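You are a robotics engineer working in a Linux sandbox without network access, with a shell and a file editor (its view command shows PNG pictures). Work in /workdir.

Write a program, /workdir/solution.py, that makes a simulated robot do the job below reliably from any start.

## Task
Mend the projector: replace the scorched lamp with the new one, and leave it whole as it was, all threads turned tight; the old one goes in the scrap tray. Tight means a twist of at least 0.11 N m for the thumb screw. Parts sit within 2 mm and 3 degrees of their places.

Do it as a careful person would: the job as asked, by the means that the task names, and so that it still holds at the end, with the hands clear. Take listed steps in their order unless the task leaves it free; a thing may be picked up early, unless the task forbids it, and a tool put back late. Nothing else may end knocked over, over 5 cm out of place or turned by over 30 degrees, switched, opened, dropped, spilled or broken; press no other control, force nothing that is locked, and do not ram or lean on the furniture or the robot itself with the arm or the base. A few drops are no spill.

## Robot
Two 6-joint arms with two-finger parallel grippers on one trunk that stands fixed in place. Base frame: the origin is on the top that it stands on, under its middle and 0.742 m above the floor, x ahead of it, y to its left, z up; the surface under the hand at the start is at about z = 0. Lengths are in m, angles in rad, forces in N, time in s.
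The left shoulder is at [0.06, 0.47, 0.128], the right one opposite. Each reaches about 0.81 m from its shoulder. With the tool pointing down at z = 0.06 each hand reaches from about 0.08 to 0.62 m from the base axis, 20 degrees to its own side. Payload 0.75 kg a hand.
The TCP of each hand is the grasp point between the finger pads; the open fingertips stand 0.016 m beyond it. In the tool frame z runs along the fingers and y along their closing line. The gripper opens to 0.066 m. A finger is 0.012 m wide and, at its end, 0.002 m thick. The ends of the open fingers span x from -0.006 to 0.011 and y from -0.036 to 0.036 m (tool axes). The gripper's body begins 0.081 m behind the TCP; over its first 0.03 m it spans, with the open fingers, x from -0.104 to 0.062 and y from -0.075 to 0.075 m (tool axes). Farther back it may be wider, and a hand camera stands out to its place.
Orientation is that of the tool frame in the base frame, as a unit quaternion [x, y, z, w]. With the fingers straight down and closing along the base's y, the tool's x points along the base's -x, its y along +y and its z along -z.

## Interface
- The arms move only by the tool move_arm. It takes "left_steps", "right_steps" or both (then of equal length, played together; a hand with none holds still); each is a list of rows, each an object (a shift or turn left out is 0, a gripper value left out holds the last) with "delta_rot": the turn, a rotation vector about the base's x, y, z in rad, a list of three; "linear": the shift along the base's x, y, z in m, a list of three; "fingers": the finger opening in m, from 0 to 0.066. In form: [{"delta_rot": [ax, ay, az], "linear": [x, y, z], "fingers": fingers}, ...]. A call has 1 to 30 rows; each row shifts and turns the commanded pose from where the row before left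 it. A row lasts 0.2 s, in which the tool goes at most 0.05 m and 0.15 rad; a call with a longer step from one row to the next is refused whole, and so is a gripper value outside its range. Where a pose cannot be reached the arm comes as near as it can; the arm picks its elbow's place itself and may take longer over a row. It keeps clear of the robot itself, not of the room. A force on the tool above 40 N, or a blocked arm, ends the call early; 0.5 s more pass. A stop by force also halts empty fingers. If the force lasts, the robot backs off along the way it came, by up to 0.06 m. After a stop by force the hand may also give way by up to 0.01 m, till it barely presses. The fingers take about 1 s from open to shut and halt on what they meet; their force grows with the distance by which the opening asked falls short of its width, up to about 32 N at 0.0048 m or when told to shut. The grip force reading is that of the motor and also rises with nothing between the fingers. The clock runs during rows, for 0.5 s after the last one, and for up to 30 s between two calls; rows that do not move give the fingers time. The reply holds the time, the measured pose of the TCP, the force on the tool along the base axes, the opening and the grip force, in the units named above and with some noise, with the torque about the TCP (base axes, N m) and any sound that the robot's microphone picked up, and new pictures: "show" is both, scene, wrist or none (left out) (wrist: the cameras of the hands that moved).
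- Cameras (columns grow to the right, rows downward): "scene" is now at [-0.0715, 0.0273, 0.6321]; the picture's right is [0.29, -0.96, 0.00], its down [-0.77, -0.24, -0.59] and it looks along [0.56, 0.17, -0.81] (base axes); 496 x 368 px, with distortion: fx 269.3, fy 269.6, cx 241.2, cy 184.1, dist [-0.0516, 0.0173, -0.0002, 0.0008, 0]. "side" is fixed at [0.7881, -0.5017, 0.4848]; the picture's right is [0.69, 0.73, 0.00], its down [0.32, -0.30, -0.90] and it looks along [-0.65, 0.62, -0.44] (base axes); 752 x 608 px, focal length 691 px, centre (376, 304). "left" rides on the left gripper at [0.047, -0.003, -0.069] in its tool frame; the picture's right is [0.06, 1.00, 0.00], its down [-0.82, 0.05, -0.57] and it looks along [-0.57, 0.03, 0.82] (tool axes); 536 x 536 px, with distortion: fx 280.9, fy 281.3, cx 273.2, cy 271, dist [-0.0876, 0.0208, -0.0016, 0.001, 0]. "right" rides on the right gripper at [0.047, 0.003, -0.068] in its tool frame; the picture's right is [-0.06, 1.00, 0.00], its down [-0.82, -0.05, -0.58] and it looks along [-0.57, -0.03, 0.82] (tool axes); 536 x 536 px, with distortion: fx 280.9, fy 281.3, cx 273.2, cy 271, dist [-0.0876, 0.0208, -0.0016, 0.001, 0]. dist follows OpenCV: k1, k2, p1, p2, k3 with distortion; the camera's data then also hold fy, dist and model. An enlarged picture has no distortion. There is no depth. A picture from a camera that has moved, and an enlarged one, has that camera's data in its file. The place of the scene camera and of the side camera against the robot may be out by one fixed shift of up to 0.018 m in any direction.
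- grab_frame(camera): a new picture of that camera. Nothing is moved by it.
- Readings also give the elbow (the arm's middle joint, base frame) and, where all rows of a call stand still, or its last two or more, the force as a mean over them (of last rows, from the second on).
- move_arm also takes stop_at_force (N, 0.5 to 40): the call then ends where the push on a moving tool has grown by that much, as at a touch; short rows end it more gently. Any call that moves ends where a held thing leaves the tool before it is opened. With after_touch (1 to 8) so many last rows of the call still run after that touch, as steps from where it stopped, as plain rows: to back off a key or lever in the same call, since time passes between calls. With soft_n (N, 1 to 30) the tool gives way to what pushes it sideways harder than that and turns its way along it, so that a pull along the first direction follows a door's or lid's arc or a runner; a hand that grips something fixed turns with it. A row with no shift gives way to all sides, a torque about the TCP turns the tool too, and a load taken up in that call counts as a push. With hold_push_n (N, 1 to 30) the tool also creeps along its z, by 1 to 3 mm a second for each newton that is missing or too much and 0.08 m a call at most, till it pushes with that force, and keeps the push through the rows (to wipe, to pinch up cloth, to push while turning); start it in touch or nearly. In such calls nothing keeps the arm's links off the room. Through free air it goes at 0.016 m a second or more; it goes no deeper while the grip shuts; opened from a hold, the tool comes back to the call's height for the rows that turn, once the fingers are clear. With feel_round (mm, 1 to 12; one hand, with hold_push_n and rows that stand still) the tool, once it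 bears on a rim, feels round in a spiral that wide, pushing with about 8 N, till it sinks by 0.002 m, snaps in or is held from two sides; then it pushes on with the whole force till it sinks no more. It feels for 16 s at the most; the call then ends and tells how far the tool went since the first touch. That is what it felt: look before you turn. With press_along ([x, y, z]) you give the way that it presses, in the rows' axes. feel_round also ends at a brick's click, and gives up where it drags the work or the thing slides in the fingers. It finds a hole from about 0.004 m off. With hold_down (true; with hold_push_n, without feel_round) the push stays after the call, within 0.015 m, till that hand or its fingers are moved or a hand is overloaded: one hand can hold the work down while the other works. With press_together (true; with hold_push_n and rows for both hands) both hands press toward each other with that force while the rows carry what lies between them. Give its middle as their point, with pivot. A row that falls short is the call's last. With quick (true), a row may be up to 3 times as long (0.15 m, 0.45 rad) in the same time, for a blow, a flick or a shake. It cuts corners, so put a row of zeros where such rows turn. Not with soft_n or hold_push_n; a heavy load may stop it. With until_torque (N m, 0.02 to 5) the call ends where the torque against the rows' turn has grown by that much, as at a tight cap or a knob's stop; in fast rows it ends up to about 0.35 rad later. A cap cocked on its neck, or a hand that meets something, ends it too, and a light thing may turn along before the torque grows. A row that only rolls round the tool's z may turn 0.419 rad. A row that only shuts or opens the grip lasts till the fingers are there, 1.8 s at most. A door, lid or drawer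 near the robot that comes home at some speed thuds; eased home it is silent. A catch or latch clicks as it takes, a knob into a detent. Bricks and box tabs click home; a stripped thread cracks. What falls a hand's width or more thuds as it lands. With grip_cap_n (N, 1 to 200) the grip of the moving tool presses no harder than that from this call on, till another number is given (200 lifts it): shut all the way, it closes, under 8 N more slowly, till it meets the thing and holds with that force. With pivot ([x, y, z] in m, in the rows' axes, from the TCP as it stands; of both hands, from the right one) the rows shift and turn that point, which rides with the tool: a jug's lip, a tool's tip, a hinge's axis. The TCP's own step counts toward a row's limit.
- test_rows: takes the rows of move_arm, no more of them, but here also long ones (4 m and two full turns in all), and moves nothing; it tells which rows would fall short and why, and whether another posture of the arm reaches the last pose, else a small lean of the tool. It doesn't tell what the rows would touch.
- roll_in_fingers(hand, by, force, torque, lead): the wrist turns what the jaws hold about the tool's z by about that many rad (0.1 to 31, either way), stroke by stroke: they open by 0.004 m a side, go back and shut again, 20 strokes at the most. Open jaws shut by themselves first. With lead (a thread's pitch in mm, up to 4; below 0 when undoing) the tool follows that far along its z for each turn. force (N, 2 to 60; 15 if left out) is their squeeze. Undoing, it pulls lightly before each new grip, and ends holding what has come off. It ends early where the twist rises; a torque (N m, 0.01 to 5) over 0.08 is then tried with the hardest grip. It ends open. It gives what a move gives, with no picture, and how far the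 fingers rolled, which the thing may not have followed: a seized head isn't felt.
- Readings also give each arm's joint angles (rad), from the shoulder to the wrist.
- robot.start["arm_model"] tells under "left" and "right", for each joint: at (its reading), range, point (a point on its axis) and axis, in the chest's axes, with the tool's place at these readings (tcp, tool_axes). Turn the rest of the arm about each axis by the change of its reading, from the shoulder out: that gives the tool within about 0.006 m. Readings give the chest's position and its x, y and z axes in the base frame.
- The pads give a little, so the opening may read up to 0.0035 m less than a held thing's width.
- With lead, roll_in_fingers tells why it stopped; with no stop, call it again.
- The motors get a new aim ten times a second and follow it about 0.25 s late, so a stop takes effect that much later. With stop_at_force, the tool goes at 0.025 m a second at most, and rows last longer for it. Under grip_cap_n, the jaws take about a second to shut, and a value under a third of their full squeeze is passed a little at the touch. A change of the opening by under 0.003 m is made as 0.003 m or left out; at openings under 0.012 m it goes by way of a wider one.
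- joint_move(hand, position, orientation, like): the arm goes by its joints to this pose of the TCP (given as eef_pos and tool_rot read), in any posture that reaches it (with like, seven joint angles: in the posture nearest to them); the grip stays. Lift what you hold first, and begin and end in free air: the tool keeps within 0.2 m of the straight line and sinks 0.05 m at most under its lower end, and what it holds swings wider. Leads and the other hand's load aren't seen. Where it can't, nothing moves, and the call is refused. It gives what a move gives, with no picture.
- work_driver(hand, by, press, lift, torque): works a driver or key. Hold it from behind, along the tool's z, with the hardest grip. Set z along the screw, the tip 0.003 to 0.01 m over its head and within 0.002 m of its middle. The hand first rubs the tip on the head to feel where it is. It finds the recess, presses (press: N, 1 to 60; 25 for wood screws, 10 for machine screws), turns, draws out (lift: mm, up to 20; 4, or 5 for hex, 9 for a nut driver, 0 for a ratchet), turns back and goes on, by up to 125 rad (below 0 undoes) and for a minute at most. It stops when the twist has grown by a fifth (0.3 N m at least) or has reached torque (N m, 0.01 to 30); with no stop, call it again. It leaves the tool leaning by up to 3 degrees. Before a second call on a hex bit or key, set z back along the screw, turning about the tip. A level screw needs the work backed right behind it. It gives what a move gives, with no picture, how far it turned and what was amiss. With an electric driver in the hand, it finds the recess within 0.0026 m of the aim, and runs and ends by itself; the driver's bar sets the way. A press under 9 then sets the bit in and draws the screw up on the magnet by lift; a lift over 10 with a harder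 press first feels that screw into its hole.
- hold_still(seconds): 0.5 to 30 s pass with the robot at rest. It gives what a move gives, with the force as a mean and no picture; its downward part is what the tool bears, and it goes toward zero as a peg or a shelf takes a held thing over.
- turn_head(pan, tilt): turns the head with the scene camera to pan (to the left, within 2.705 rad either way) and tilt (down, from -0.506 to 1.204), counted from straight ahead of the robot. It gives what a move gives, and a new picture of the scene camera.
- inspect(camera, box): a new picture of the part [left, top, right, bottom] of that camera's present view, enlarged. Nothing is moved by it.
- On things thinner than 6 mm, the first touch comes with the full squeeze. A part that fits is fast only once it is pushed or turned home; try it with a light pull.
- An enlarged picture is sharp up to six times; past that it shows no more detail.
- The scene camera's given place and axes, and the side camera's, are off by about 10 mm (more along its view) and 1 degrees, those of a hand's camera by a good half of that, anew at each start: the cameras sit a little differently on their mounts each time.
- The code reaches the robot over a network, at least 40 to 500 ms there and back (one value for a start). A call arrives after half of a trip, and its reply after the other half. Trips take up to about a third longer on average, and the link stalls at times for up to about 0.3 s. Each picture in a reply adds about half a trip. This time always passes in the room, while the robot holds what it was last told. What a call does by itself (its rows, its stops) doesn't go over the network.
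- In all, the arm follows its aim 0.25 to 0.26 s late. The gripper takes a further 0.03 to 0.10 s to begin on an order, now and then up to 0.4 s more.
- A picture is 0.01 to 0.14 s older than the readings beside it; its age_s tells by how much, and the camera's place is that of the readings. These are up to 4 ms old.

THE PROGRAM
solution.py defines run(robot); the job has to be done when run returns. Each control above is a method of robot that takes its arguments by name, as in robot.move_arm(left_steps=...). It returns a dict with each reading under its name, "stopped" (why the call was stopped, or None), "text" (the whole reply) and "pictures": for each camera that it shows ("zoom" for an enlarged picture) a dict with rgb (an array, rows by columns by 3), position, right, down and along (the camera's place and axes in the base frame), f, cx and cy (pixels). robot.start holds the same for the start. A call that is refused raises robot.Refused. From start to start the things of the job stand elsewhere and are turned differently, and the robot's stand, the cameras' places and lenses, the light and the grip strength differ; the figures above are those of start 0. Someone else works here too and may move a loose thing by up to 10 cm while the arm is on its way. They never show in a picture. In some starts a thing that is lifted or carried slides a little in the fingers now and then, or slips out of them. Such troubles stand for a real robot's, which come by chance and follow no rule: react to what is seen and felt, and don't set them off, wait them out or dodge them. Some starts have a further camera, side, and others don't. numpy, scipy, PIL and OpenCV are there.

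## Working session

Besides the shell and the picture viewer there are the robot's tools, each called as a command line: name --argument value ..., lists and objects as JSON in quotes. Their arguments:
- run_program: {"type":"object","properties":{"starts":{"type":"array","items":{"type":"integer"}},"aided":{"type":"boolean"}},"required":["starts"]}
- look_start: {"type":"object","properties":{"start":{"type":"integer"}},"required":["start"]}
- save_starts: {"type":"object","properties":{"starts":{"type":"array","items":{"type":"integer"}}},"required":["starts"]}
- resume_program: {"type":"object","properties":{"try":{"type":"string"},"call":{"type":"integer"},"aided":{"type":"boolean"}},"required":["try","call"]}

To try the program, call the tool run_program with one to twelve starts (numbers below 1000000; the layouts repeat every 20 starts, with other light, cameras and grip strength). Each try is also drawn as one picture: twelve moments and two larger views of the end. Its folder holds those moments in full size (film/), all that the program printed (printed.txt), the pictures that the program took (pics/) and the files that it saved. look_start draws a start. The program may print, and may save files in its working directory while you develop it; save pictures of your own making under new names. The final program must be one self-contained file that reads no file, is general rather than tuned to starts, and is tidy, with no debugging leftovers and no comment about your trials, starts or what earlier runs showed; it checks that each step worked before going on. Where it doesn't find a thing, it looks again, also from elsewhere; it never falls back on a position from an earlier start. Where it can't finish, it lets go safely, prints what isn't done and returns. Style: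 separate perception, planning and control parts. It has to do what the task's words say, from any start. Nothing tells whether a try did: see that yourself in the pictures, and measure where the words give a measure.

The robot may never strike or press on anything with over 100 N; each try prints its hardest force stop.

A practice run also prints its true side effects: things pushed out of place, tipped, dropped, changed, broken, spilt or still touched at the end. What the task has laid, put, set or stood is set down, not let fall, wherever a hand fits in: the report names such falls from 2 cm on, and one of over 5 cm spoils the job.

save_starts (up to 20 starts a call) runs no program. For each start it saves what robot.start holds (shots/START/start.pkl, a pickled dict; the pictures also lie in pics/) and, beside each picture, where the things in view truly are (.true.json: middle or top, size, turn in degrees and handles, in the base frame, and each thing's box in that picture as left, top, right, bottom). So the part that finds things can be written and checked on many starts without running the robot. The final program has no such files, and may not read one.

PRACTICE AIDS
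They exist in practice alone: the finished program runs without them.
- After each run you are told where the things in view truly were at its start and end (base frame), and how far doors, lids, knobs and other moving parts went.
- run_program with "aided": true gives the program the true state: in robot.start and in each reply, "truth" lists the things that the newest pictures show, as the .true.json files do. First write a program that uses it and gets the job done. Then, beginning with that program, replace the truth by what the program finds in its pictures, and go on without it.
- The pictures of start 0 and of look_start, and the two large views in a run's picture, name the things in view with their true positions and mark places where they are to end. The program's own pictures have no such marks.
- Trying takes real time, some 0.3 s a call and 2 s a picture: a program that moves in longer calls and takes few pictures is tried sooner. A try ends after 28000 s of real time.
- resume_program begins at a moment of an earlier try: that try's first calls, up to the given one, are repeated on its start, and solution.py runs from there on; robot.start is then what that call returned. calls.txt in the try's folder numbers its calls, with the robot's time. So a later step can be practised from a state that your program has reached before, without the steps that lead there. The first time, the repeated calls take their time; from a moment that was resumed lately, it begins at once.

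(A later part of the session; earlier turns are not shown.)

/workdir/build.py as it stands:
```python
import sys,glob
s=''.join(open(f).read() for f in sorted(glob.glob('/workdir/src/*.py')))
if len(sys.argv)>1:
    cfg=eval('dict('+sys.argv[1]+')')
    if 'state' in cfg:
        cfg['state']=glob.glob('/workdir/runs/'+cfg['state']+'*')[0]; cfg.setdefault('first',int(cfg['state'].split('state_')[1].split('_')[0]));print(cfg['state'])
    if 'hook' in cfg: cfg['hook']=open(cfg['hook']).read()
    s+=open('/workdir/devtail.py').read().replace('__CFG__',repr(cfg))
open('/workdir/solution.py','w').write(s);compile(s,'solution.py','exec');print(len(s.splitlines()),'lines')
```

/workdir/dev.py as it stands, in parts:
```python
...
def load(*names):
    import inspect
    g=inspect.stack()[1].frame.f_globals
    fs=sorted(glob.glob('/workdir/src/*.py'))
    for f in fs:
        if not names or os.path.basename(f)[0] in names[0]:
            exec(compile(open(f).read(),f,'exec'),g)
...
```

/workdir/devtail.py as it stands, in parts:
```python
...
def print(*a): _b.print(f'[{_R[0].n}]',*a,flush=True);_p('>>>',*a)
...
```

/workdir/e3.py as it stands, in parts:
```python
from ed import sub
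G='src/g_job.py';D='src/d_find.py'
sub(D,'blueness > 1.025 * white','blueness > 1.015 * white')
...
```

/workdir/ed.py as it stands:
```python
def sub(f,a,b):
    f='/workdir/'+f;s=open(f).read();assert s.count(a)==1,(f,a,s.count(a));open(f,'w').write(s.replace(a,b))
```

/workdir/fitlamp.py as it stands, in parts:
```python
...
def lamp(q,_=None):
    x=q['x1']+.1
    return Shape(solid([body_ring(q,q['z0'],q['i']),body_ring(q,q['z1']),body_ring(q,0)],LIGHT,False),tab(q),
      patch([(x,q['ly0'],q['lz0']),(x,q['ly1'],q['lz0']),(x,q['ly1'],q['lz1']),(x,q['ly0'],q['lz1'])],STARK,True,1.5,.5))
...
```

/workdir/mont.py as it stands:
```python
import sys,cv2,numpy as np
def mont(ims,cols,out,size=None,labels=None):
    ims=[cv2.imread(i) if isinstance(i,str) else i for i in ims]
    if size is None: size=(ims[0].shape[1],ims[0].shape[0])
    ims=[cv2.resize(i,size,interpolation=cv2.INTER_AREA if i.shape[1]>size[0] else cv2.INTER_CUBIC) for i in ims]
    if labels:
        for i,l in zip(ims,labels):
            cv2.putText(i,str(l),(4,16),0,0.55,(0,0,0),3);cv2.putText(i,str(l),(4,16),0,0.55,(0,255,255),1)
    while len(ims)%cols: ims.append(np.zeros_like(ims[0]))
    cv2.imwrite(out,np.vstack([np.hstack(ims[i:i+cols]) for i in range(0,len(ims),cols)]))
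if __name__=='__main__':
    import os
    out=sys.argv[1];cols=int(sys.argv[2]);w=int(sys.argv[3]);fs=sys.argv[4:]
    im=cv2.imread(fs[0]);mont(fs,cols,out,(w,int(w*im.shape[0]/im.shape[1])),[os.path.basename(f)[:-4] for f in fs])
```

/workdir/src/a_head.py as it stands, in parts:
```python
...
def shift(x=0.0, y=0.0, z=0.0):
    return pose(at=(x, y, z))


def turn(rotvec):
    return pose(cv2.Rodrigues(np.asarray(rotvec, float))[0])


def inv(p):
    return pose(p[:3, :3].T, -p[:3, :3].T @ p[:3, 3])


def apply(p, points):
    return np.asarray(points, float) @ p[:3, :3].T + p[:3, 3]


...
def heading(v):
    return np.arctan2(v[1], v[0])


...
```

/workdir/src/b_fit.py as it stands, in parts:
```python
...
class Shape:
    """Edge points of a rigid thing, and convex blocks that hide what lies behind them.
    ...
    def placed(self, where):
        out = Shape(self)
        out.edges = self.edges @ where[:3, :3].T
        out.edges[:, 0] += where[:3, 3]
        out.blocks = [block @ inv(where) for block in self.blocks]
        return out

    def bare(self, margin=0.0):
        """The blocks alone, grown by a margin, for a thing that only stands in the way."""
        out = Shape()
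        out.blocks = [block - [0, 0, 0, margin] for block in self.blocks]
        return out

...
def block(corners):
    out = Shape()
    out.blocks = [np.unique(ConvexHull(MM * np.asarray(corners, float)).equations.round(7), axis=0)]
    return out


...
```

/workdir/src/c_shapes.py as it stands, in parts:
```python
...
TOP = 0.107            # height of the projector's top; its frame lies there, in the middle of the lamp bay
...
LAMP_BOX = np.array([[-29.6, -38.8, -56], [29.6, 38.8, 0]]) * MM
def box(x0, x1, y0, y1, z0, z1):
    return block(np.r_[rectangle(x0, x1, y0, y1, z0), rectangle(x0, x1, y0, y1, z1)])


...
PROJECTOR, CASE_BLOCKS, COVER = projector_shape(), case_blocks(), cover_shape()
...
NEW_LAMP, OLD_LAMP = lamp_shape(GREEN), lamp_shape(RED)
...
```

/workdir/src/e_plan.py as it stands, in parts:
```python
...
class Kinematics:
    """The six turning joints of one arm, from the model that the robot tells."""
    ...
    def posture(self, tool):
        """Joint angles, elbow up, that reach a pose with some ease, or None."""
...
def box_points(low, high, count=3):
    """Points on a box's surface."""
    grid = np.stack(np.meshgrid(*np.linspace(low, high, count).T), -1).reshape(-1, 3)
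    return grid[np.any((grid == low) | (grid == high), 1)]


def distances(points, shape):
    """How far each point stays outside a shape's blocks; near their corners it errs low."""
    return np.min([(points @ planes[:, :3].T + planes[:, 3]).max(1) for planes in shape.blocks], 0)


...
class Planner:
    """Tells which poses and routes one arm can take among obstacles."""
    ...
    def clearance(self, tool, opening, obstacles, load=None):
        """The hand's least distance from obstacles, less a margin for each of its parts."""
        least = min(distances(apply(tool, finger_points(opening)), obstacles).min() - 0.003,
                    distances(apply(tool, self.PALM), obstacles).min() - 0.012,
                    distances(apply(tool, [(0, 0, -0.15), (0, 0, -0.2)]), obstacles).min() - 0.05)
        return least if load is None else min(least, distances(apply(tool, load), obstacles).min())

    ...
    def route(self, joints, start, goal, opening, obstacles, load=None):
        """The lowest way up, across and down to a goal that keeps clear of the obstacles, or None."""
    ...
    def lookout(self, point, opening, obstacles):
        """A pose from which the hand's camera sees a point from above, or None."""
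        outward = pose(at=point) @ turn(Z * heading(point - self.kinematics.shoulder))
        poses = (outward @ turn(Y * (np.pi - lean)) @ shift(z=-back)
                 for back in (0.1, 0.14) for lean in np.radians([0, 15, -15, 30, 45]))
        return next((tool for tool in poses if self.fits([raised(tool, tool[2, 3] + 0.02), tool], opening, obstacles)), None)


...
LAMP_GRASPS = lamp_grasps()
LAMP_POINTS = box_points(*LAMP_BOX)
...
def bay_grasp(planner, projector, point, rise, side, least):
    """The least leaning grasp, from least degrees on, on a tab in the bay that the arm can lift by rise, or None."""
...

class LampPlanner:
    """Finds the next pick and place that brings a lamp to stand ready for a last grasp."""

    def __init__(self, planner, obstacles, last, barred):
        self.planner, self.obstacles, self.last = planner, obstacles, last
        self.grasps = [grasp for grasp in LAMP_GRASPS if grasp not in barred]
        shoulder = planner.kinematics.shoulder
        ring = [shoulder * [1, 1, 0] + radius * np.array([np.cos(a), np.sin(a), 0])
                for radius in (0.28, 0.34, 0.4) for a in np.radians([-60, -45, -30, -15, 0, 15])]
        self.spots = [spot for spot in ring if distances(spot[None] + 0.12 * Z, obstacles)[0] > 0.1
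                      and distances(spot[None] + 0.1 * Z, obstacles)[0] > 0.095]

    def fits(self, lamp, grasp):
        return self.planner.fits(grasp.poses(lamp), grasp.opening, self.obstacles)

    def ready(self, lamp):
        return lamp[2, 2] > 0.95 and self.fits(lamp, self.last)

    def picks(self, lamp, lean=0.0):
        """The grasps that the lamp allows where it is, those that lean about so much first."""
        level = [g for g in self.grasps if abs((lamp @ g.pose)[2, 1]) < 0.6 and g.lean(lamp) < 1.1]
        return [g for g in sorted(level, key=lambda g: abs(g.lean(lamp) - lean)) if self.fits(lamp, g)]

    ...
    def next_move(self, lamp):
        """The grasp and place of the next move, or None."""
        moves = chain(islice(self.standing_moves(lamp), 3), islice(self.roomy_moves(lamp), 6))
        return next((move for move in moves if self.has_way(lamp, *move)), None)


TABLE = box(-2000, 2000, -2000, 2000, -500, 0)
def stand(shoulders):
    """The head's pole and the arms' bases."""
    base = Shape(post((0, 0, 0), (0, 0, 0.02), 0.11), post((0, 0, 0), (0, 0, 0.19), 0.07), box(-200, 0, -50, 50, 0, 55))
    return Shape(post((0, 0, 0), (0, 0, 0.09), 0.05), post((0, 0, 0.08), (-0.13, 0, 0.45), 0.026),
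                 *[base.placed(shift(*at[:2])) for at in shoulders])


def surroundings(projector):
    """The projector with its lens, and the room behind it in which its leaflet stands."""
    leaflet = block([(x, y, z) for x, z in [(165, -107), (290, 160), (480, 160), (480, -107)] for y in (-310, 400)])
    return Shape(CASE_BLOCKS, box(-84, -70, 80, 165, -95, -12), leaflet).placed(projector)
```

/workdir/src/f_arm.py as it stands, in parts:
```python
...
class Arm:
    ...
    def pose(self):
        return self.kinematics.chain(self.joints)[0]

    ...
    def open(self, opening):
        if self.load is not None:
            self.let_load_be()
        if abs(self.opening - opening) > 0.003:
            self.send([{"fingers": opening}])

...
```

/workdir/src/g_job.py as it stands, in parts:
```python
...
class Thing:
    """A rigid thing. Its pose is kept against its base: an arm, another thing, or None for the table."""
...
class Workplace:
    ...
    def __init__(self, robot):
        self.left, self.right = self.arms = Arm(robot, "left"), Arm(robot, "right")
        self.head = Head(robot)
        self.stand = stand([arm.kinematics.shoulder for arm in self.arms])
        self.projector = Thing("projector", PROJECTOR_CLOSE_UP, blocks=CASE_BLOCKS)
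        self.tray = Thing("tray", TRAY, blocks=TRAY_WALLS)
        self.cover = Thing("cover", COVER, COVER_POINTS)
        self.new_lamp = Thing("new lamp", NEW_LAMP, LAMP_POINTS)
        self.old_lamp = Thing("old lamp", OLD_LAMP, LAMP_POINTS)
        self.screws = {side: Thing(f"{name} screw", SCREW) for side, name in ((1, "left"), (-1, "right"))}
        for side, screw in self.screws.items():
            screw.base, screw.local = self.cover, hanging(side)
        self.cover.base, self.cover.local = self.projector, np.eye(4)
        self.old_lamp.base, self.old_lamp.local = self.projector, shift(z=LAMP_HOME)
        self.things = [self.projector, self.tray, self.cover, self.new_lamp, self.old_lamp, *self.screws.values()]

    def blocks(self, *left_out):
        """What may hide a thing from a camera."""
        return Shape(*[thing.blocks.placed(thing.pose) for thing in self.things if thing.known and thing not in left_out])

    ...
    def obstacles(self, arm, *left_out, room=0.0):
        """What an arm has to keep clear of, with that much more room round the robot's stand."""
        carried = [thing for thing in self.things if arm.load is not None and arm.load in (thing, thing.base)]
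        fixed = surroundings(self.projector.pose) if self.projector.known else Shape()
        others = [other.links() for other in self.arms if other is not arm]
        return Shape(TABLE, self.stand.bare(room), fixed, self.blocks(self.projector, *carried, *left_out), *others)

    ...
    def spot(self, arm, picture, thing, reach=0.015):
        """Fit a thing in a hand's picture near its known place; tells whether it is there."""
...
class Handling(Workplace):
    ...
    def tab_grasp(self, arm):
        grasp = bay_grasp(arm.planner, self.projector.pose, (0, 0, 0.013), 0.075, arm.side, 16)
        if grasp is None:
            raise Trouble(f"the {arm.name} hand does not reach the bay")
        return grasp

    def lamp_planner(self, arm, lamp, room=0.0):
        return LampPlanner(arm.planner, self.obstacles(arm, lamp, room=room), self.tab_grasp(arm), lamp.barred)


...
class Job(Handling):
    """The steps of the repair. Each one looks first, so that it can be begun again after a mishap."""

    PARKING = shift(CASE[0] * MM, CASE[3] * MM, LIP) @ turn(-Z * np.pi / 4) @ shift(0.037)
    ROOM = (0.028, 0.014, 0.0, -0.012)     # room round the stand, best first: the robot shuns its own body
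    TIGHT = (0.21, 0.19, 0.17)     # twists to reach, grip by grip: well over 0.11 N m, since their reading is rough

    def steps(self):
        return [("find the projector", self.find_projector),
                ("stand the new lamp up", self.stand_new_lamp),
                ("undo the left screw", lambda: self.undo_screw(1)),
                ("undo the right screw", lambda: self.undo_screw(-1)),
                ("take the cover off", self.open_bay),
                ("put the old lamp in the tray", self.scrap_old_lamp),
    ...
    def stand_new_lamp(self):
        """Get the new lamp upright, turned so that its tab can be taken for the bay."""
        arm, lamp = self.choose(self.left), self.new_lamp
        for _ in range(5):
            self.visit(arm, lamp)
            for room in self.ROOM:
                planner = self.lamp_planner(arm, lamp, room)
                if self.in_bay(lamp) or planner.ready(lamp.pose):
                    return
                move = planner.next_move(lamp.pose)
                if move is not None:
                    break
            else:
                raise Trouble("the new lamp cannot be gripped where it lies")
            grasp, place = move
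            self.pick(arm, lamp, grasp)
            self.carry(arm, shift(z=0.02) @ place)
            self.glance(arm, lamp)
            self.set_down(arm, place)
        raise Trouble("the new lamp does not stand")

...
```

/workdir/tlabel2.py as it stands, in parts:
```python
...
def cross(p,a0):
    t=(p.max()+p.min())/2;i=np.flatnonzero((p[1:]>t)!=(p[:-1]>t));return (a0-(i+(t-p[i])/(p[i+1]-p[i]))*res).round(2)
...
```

View /workdir/runs/057_start89/film.png

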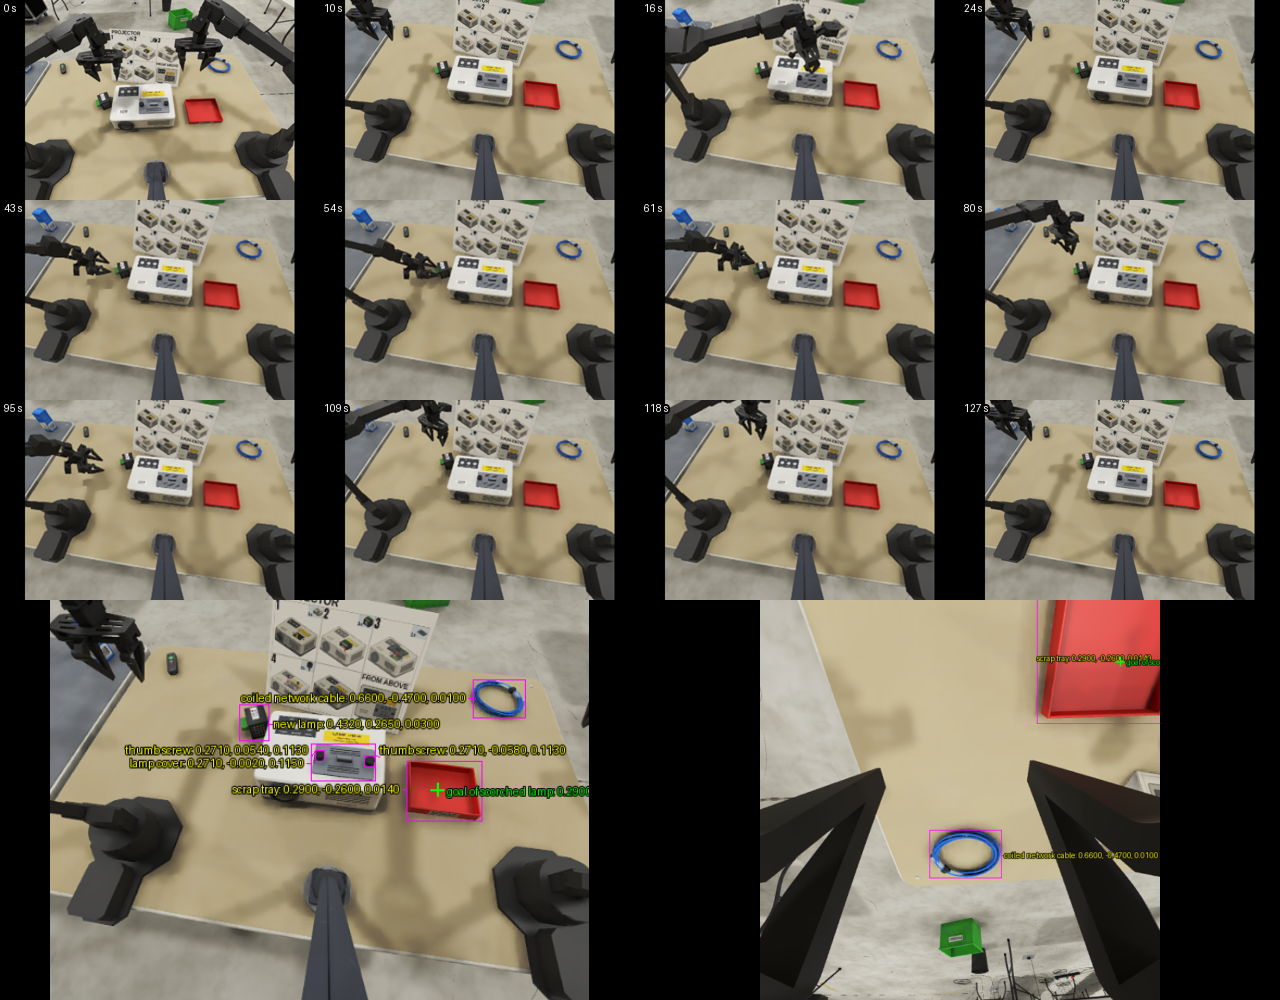

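```bash
cd /workdir && cat dev.py | head -40; python3 - <<'E'
import json,glob,numpy as np
for k in range(20):
    T={}
    for f in glob.glob(f'shots/{k}/pics/*.true.json'):
        for t in (lambda d:d if isinstance(d,list) else d['things'])(json.load(open(f))): T[t['name']]=t
    c=np.array(T['lamp cover']['centre']);l=T.get('leaflet')
    print(k,c[:2],np.round(np.array(l['centre'])-c*[1,1,0],3),l['size'],l['yaw'],np.round(np.array(T['new lamp']['centre'])-c*[1,1,0],3),T['new lamp']['yaw'])
print(l)
E
```

```text
import sys,json,glob,pickle,os
sys.path.insert(0,'/workdir')
import numpy as np, cv2
from mont import mont
np.set_printoptions(precision=4,suppress=True,linewidth=170)
def loadpic(f):
    f=f[:-4] if f.endswith('.png') else f
    d=json.load(open(f+'.json'))
    d={k:(np.array(v) if isinstance(v,list) else v) for k,v in d.items()}
    d['rgb']=cv2.imread(f+'.png')[:,:,::-1].copy()
    return d
def grid(im,x0,y0,res,step=10):
    """im: rectified picture, column = x0+u*res (mm), row = y0+v*res"""
    im=im.copy();ov=im.copy()
    h,w=im.shape[:2]
    for k in range(-400,401,step):
        u=int(round((k-x0)/res));v=int(round((k-y0)/res))
        if 0<=u<w: cv2.line(ov,(u,0),(u,h),(255,0,255),1);cv2.putText(im,str(k),(u+1,10),0,.35,(0,0,255),1);cv2.putText(ov,str(k),(u+1,10),0,.35,(0,0,255),1)
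        if 0<=v<h: cv2.line(ov,(0,v),(w,v),(255,0,255),1);cv2.putText(im,str(k),(0,v-1),0,.35,(0,0,255),1);cv2.putText(ov,str(k),(0,v-1),0,.35,(0,0,255),1)
    return cv2.addWeighted(im,.75,ov,.25,0)
def load(*names):
    import inspect
    g=inspect.stack()[1].frame.f_globals
    fs=sorted(glob.glob('/workdir/src/*.py'))
    for f in fs:
        if not names or os.path.basename(f)[0] in names[0]:
            exec(compile(open(f).read(),f,'exec'),g)
def draw(view,shape,where,scale=2,crop=None,gamma=1.0,im=None):
    idx,px,n=view.outline(shape,where)
    if im is None:
        im=(255*(view.picture.rgb[:,:,::-1]/255.)**gamma).astype('u1')
        im=cv2.resize(im,None,fx=scale,fy=scale,interpolation=cv2.INTER_CUBIC)
    if len(idx):
        m,w=view.offsets(shape.channel[idx],px,n,2)
        for p,mm,ww in zip(px,m,w):
            q=((p+.5)*scale-.5)*8
            cv2.circle(im,(int(q[0]),int(q[1])),8,(0,255,0) if abs(mm)<.8 and ww>.5 else (0,0,255),-1,cv2.LINE_AA,3)
    if crop is not None:
        x0,y0,x1,y1=[int(c*scale) for c in crop];im=im[y0:y1,x0:x1]
    return im
0 [0.271 0.048] [0.295 0.001 0.133] [0.42, 0.193, 0.265] -92.0 [-0.047  0.351  0.03 ] 139.0
1 [ 0.171 -0.002] [0.341 0.133 0.133] [0.42, 0.193, 0.265] -94.0 [0.029 0.378 0.03 ] -75.0
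2 [0.221 0.048] [0.337 0.071 0.133] [0.42, 0.193, 0.265] -79.0 [0.068 0.398 0.03 ] 122.0
3 [ 0.221 -0.002] [0.292 0.075 0.133] [0.42, 0.193, 0.265] -93.0 [0.05  0.331 0.03 ] 171.0
4 [ 0.271 -0.052] [0.28  0.107 0.133] [0.42, 0.193, 0.265] -96.0 [-0.06   0.318  0.03 ] 37.0
5 [ 0.221 -0.052] [ 0.322 -0.002  0.133] [0.42, 0.193, 0.265] -93.0 [0.13  0.307 0.03 ] 22.0
6 [ 0.221 -0.002] [0.324 0.048 0.133] [0.42, 0.193, 0.265] -74.0 [0.117 0.343 0.03 ] -2.0
7 [0.271 0.048] [ 0.312 -0.087  0.133] [0.42, 0.193, 0.265] -81.0 [0.054 0.302 0.03 ] -116.0
8 [0.271 0.098] [0.317 0.063 0.133] [0.42, 0.193, 0.265] -71.0 [-0.04   0.396  0.03 ] 162.0
9 [ 0.271 -0.002] [0.328 0.039 0.133] [0.42, 0.193, 0.265] -101.0 [0.095 0.278 0.03 ] -154.0
10 [ 0.271 -0.052] [0.34  0.162 0.133] [0.42, 0.193, 0.265] -86.0 [-0.113  0.328  0.03 ] -52.0
11 [ 0.221 -0.002] [0.364 0.056 0.133] [0.42, 0.193, 0.265] -75.0 [-0.054  0.28   0.03 ] 90.0
12 [0.271 0.048] [0.383 0.01  0.133] [0.42, 0.193, 0.265] -85.0 [-0.051  0.314  0.03 ] 70.0
13 [ 0.221 -0.052] [0.338 0.179 0.133] [0.42, 0.193, 0.265] -77.0 [-0.141  0.294  0.03 ] -12.0
14 [ 0.271 -0.002] [0.341 0.08  0.133] [0.42, 0.193, 0.265] -104.0 [-0.022  0.397  0.03 ] 32.0
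15 [0.221 0.048] [0.358 0.182 0.133] [0.42, 0.193, 0.265] -88.0 [0.02  0.288 0.03 ] -115.0
16 [ 0.171 -0.002] [ 0.335 -0.063  0.133] [0.42, 0.193, 0.265] -81.0 [0.067 0.331 0.03 ] 46.0
17 [ 0.221 -0.002] [0.292 0.048 0.133] [0.42, 0.193, 0.265] -91.0 [0.081 0.306 0.03 ] 26.0
18 [0.171 0.048] [0.327 0.109 0.133] [0.42, 0.193, 0.265] -102.0 [-0.188  0.225  0.03 ] -76.0
19 [ 0.271 -0.052] [ 0.333 -0.077  0.133] [0.42, 0.193, 0.265] -75.0 [-0.189  0.26   0.03 ] -18.0
{'name': 'leaflet', 'centre': [0.604, -0.129, 0.133], 'size': [0.42, 0.193, 0.265], 'yaw': -75.0, 'tilt': 0, 'foot_top_z': [0.0, 0.265], 'box': [-8, 234, 281, 533]}
```

```bash
cd /workdir && for d in runs/04[37]_* runs/05[237]_*; do n=$(grep -c "detect" $d/dev.txt); echo "$d $(grep -E 'detect' $d/dev.txt | grep True | sed -E 's/ +/ /g; s/ detect//; s/ True//; s/ [0-9.]+s$//' | awk '{printf "%s | ", $0}' | sed -E 's/\]\[[^]]*\]/]/g' | cut -c40-330)"; done | awk -F'|' 'NF>4'
```

```text
runs/053_start77  25 new lamp [315.8 282.6 29.6] |  252 504 tray [ 246.4 -271. 0. ] |  276 549 old lamp [492.1 62.2 29.6] |  278 556 old lamp [353.1 113.1 38.8] |  286 567 old lamp [217.4 -6.4 136.6] |  288 587 old lamp [507.6 31.7 29.6] | 
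```

```bash
cd /workdir && cat > tmc.py <<'E'
from dev import *
import time,sys
load('abcde')
cv2.setNumThreads(1)
s=pickle.load(open('shots/0/start.pkl','rb'))
K={h:Kinematics(s['arm_model'][h],np.array(s['chest position'])) for h in('left','right')}
PL=Planner(K['left']);ST=stand([k.shoulder for k in K.values()])
def truth(k):
    T={}
    for f in glob.glob(f'shots/{k}/pics/*.true.json'):
        for t in (lambda d:d if isinstance(d,list) else d['things'])(json.load(open(f))): T[t['name']]=t
    return T
def case(i):
    rng=np.random.default_rng(i);T=truth(i%20)
    c=T['lamp cover']['centre'];P=shift(c[0],c[1],TOP);l=T['new lamp'];lf=T['leaflet']
    LF=block([(x,y,z) for y in(-210,210) for x,z in[(-96.5,0),(96.5,0),(96.5,265),(30,265)]]).placed(shift(*lf['centre'][:2])@turn(Z*np.radians(lf['yaw']+90)))
    while True:
        h=np.radians(l['yaw']-90)+rng.uniform(-.3,.3);a=rng.uniform(0,6.28);at=np.array(l['centre'])+rng.uniform(.04,.1)*np.array([np.cos(a),np.sin(a),0])
        u=np.array([np.cos(h),np.sin(h),0]);W=pose(np.c_[Z,np.cross(u,Z),u],at+u*.0175)
        if distances(apply(W,np.r_[box_points(*LAMP_BOX,5),[[0,0,.021]]])+.002*Z,Shape(CASE_BLOCKS.placed(P),LF,ST)).min()>.006: return P,W,LF,at
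def one(i):
    P,W,LF,at=case(i);last=bay_grasp(PL,P,(0,0,.013),.075,1,16);t0=time.process_time()
    for leaf in(1,0):
      for room in (0.028,0.014,0,-0.012):
        S=surroundings(P)
        if not leaf: S.blocks=S.blocks[:-1]+LF.blocks
        lp=LampPlanner(PL,Shape(TABLE,ST.bare(room),S),last,[])
        m=lp.next_move(W)
        if m is not None: return i,leaf,room,at[:2].round(2).tolist(),round(time.process_time()-t0,1)
    return i,-1,None,at[:2].round(2).tolist(),round(np.degrees(heading(W[:3,2]))),len(lp.picks(W)),P[:2,3].round(2).tolist()
if __name__=='__main__':
    from multiprocessing import Pool
    import collections
    R=Pool(2).map(one,range(int(sys.argv[1]),int(sys.argv[2])),1)
    print(sorted(collections.Counter((r[1],str(r[2])) for r in R).items()))
    for r in R:
        if r[1]<1 or r[2]<0.001: print(r)
E
timeout 560 python3 tmc.py 0 240
```

```text
[((-1, 'None'), 4), ((0, '0.028'), 14), ((1, '-0.012'), 3), ((1, '0'), 8), ((1, '0.014'), 8), ((1, '0.028'), 203)]
(5, 0, 0.028, [0.38, 0.19], 0.5)
(13, -1, None, [0.13, 0.17], -89, 0, [0.22, -0.05])
(15, -1, None, [0.2, 0.31], 139, 0, [0.22, 0.05])
(25, 0, 0.028, [0.4, 0.26], 0.5)
(32, 1, -0.012, [0.16, 0.33], 0.7)
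(35, 1, -0.012, [0.15, 0.36], 0.6)
(46, 0, 0.028, [0.39, 0.37], 0.6)
(49, 0, 0.028, [0.44, 0.27], 1.0)
(52, 1, -0.012, [0.16, 0.33], 1.1)
(55, 1, 0, [0.16, 0.34], 0.7)
(56, 0, 0.028, [0.34, 0.34], 1.1)
(76, 0, 0.028, [0.32, 0.32], 1.2)
(81, 1, 0, [0.22, 0.47], 0.2)
(83, 0, 0.028, [0.35, 0.35], 0.8)
(86, 0, 0.028, [0.37, 0.41], 1.0)
(100, 1, 0, [0.18, 0.37], 1.2)
(105, 0, 0.028, [0.4, 0.25], 0.5)
(106, 0, 0.028, [0.38, 0.35], 0.6)
(126, 0, 0.028, [0.38, 0.33], 0.3)
(157, 0, 0.028, [0.34, 0.26], 0.8)
(160, 1, 0, [0.17, 0.37], 0.8)
(166, 0, 0.028, [0.38, 0.41], 1.0)
(181, 1, 0, [0.14, 0.34], 1.5)
(192, 1, 0, [0.19, 0.34], 0.8)
(204, -1, None, [0.24, 0.19], -52, 0, [0.27, -0.05])
(208, 1, 0, [0.21, 0.45], 0.9)
(209, 0, 0.028, [0.42, 0.34], 1.1)
(221, 1, 0, [0.21, 0.42], 0.3)
(226, -1, None, [0.31, 0.25], -86, 0, [0.22, -0.0])
```

```bash
cd /workdir && cp -r src old/src_ctx10 && python3 - <<'E'
from ed import sub
sub('src/e_plan.py','''class LampPlanner:
    """Finds the next pick and place that brings a lamp to stand ready for a last grasp."""

    def __init__(self, planner, obstacles, last, barred):
        self.planner, self.obstacles, self.last = planner, obstacles, last
        self.grasps = [grasp for grasp in LAMP_GRASPS if grasp not in barred]
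        shoulder = planner.kinematics.shoulder
        ring = [shoulder * [1, 1, 0] + radius * np.array([np.cos(a), np.sin(a), 0])
                for radius in (0.28, 0.34, 0.4) for a in np.radians([-60, -45, -30, -15, 0, 15])]
        self.spots = [spot for spot in ring if distances(spot[None] + 0.12 * Z, obstacles)[0] > 0.1
                      and distances(spot[None] + 0.1 * Z, obstacles)[0] > 0.095]
''','''def free_spots(shoulder, obstacles):
    """Places on the table in easy reach of an arm with room round them."""
    ring = [shoulder * [1, 1, 0] + radius * np.array([np.cos(a), np.sin(a), 0])
            for radius in (0.28, 0.34, 0.4) for a in np.radians([-60, -45, -30, -15, 0, 15])]
    return [spot for spot in ring if np.all(distances(spot + np.outer([0.12, 0.1], Z), obstacles) > [0.1, 0.095])]


class LampPlanner:
    """Finds the next pick and place that brings a lamp to stand ready for a last grasp."""

    def __init__(self, planner, obstacles, spots, last, barred):
        self.planner, self.obstacles, self.spots, self.last = planner, obstacles, spots, last
        self.grasps = [grasp for grasp in LAMP_GRASPS if grasp not in barred]
''')
sub('src/e_plan.py','''def surroundings(projector):
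    """The projector with its lens, and the room behind it in which its leaflet stands."""
    leaflet = block([(x, y, z) for x, z in [(165, -107), (290, 160), (480, 160), (480, -107)] for y in (-310, 400)])
    return Shape(CASE_BLOCKS, box(-84, -70, 80, 165, -95, -12), leaflet).placed(projector)''','''def surroundings(projector, leeway=0.0):
    """The projector with its lens, and the room behind it in which its leaflet may stand, set back by leeway."""
    leaflet = block([(x, y, z) for x, z in [(165, -107), (290, 160), (480, 160), (480, -107)] for y in (-310, 400)])
    return Shape(CASE_BLOCKS, box(-84, -70, 80, 165, -95, -12), leaflet.placed(shift(leeway))).placed(projector)''')
sub('src/g_job.py','''        self.projector = Thing("projector"''','''        self.leeway = 0.0         # how far a hand may enter the leaflet's room, to fetch a lamp that lies in it
        self.projector = Thing("projector"''')
sub('src/g_job.py','surroundings(self.projector.pose) if','surroundings(self.projector.pose, self.leeway) if')
sub('src/g_job.py','''        return LampPlanner(arm.planner, self.obstacles(arm, lamp, room=room), self.tab_grasp(arm), lamp.barred)''','''        obstacles = self.obstacles(arm, lamp, room=room)
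        spots = free_spots(arm.kinematics.shoulder, Shape(obstacles, surroundings(self.projector.pose)))
        return LampPlanner(arm.planner, obstacles, spots, self.tab_grasp(arm), lamp.barred)''')
sub('src/g_job.py','''    ROOM = (0.028, 0.014, 0.0, -0.012)     # room round the stand, best first: the robot shuns its own body
''','''    # Room round the robot's stand and leeway toward the leaflet with which a lamp is fetched, the safest first.
    MARGINS = [(0.028, 0.0), (0.014, 0.0), (0.0, 0.0), (0.014, 0.025), (0.014, 0.05), (0.014, 0.1), (-0.012, 0.0)]
''')
sub('src/g_job.py','''            for room in self.ROOM:
                planner''','''            for room, leeway in self.MARGINS:
                self.leeway = leeway
                planner''')
s=open('tmc.py').read()
a=s.index('    for leaf in');b=s.index("    return i,-1")
s=s[:a]+'''    look=PL.lookout(np.r_[W[:2,3],.07],.066,Shape(TABLE,ST,surroundings(P))) is not None
    for room,lee in [(0.028, 0.0), (0.014, 0.0), (0.0, 0.0), (0.014, 0.025), (0.014, 0.05), (0.014, 0.1), (-0.012, 0.0)]:
        O=Shape(TABLE,ST.bare(room),surroundings(P,lee))
        lp=LampPlanner(PL,O,free_spots(K['left'].shoulder,Shape(O,surroundings(P))),last,[])
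        m=lp.next_move(W)
        if m is not None:
            g,W2=m;O=Shape(TABLE,ST,surroundings(P,lee));ld=apply(inv(g.pose),LAMP_POINTS)
            lo=PL.lookout(np.r_[W[:2,3],.07],.066,Shape(TABLE,ST,surroundings(P)))
            r0=look and PL.route(K['left'].posture(lo),lo,W@g.pose@shift(z=-.045),g.opening,Shape(O,NEW_LAMP.bare().placed(W)))
            r=PL.route(K['left'].posture(W@g.pose),W@g.pose,shift(z=.02)@W2@g.pose,g.width,O,ld)
            cl=min(PL.clearance(t,g.opening,LF) for t in (r0 or [])+(r or [])+[W@g.pose])
            return i,int(lee==0 and bool(r0) and bool(r)),room,lee,look,bool(r0),bool(r),round(cl,3),at[:2].round(2).tolist(),round(time.process_time()-t0,1)
'''+s[b:]
open('tmc.py','w').write(s)
E
timeout 570 python3 tmc.py 0 500 | sed 's/np.float64//'
```

```text
[((-1, 'None'), 11), ((0, '0.014'), 29), ((1, '-0.012'), 6), ((1, '0.0'), 16), ((1, '0.014'), 19), ((1, '0.028'), 419)]
(5, 0, 0.014, 0.025, True, True, True, (0.057), [0.38, 0.19], 0.7)
(13, -1, None, [0.13, 0.17], -89, 0, [0.22, -0.05])
(15, -1, None, [0.2, 0.31], 139, 0, [0.22, 0.05])
(25, 0, 0.014, 0.05, True, True, True, (0.049), [0.4, 0.26], 0.5)
(32, 1, -0.012, 0.0, True, True, True, (0.143), [0.16, 0.33], 1.5)
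(35, 1, -0.012, 0.0, True, True, True, (0.064), [0.15, 0.36], 1.9)
(46, 0, 0.014, 0.025, True, True, True, (0.041), [0.39, 0.37], 3.9)
(49, 0, 0.014, 0.025, True, True, True, (0.101), [0.44, 0.27], 2.1)
(52, 1, -0.012, 0.0, True, True, True, (0.166), [0.16, 0.33], 2.5)
(55, 1, 0.0, 0.0, True, True, True, (0.064), [0.16, 0.34], 1.4)
(56, 0, 0.014, 0.05, True, True, True, (0.124), [0.34, 0.34], 0.9)
(76, 0, 0.014, 0.025, True, True, True, (0.108), [0.32, 0.32], 1.5)
(81, 1, 0.0, 0.0, True, True, True, (0.099), [0.22, 0.47], 0.4)
(83, 0, 0.014, 0.025, True, True, True, (0.057), [0.35, 0.35], 3.0)
(86, 0, 0.014, 0.05, True, True, True, (-0.009), [0.37, 0.41], 2.0)
(100, 1, 0.0, 0.0, True, True, True, (0.148), [0.18, 0.37], 2.3)
(105, 0, 0.014, 0.05, True, True, True, (0.044), [0.4, 0.25], 0.5)
(106, 0, 0.014, 0.025, True, True, True, (0.04), [0.38, 0.35], 4.2)
(126, 0, 0.014, 0.1, True, True, True, (0.003), [0.38, 0.33], 0.8)
(157, 0, 0.014, 0.025, True, True, True, (0.016), [0.34, 0.26], 1.3)
(160, 1, 0.0, 0.0, True, True, True, (0.148), [0.17, 0.37], 2.0)
(166, 0, 0.014, 0.025, True, True, True, (0.052), [0.38, 0.41], 3.3)
(181, 1, 0.0, 0.0, True, True, True, (0.095), [0.14, 0.34], 3.1)
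(192, 1, 0.0, 0.0, True, True, True, (0.166), [0.19, 0.34], 1.4)
(204, -1, None, [0.24, 0.19], -52, 0, [0.27, -0.05])
(208, 1, 0.0, 0.0, True, True, True, (0.072), [0.21, 0.45], 2.0)
(209, 0, 0.014, 0.025, True, True, True, (0.111), [0.42, 0.34], 2.5)
(221, 1, 0.0, 0.0, True, True, True, (0.089), [0.21, 0.42], 0.6)
(226, -1, None, [0.31, 0.25], -86, 0, [0.22, -0.0])
(241, 1, 0.0, 0.0, True, True, True, (0.095), [0.21, 0.45], 0.7)
(243, 0, 0.014, 0.025, True, True, True, (0.038), [0.34, 0.27], 2.3)
(249, 0, 0.014, 0.05, True, True, True, (0.081), [0.46, 0.27], 4.0)
(255, 1, -0.012, 0.0, True, True, True, (0.064), [0.16, 0.35], 1.4)
(256, 0, 0.014, 0.05, True, True, True, (0.106), [0.34, 0.32], 1.1)
(257, -1, None, [0.34, 0.24], -56, 0, [0.22, -0.0])
(265, 0, 0.014, 0.1, True, True, True, (0.066), [0.43, 0.3], 0.6)
(301, 1, 0.0, 0.0, True, True, True, (0.097), [0.22, 0.43], 0.6)
(305, -1, None, [0.33, 0.19], -61, 0, [0.22, -0.05])
(309, 0, 0.014, 0.05, True, True, True, (0.078), [0.46, 0.31], 1.7)
(312, 1, -0.012, 0.0, True, True, True, (0.148), [0.17, 0.34], 1.4)
(316, 0, 0.014, 0.025, True, True, True, (0.149), [0.33, 0.36], 0.9)
(349, 0, 0.014, 0.05, True, True, True, (0.077), [0.46, 0.27], 1.8)
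(352, 1, -0.012, 0.0, True, True, True, (0.131), [0.14, 0.33], 2.3)
(356, 0, 0.014, 0.025, True, True, True, (0.137), [0.31, 0.37], 0.7)
(392, 1, 0.0, 0.0, True, True, True, (0.161), [0.18, 0.34], 1.4)
(397, -1, None, [0.31, 0.25], -71, 0, [0.22, -0.0])
(405, 0, 0.014, 0.025, True, True, True, (0.107), [0.37, 0.33], 0.4)
(406, 0, 0.014, 0.1, True, True, True, (-0.021), [0.43, 0.39], 1.6)
(416, 1, 0.0, 0.0, True, True, True, (0.15), [0.18, 0.33], 1.2)
(421, 1, 0.0, 0.0, True, True, True, (0.096), [0.22, 0.43], 0.7)
(425, 0, 0.014, 0.025, True, True, True, (0.077), [0.37, 0.3], 0.3)
(429, 0, 0.014, 0.025, True, True, True, (0.093), [0.44, 0.3], 2.3)
(432, 1, 0.0, 0.0, True, True, True, (0.166), [0.18, 0.34], 1.4)
(436, 1, 0.0, 0.0, True, True, True, (0.148), [0.2, 0.35], 1.8)
(437, -1, None, [0.32, 0.24], -73, 0, [0.22, -0.0])
(445, 0, 0.014, 0.1, True, True, True, (0.051), [0.43, 0.27], 0.6)
(465, 0, 0.014, 0.05, True, True, True, (0.101), [0.39, 0.33], 0.6)
(472, -1, None, [0.19, 0.29], -36, 0, [0.27, 0.05])
(477, -1, None, [0.27, 0.24], -52, 0, [0.22, -0.0])
(486, 0, 0.014, 0.025, True, True, True, (0.035), [0.38, 0.34], 3.6)
(495, 1, 0.0, 0.0, True, True, True, (0.064), [0.17, 0.36], 1.4)
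(497, -1, None, [0.24, 0.24], -65, 0, [0.22, -0.0])
```

```bash
cd /workdir && python3 build.py "halt=0"
```

```text
2119 lines
```

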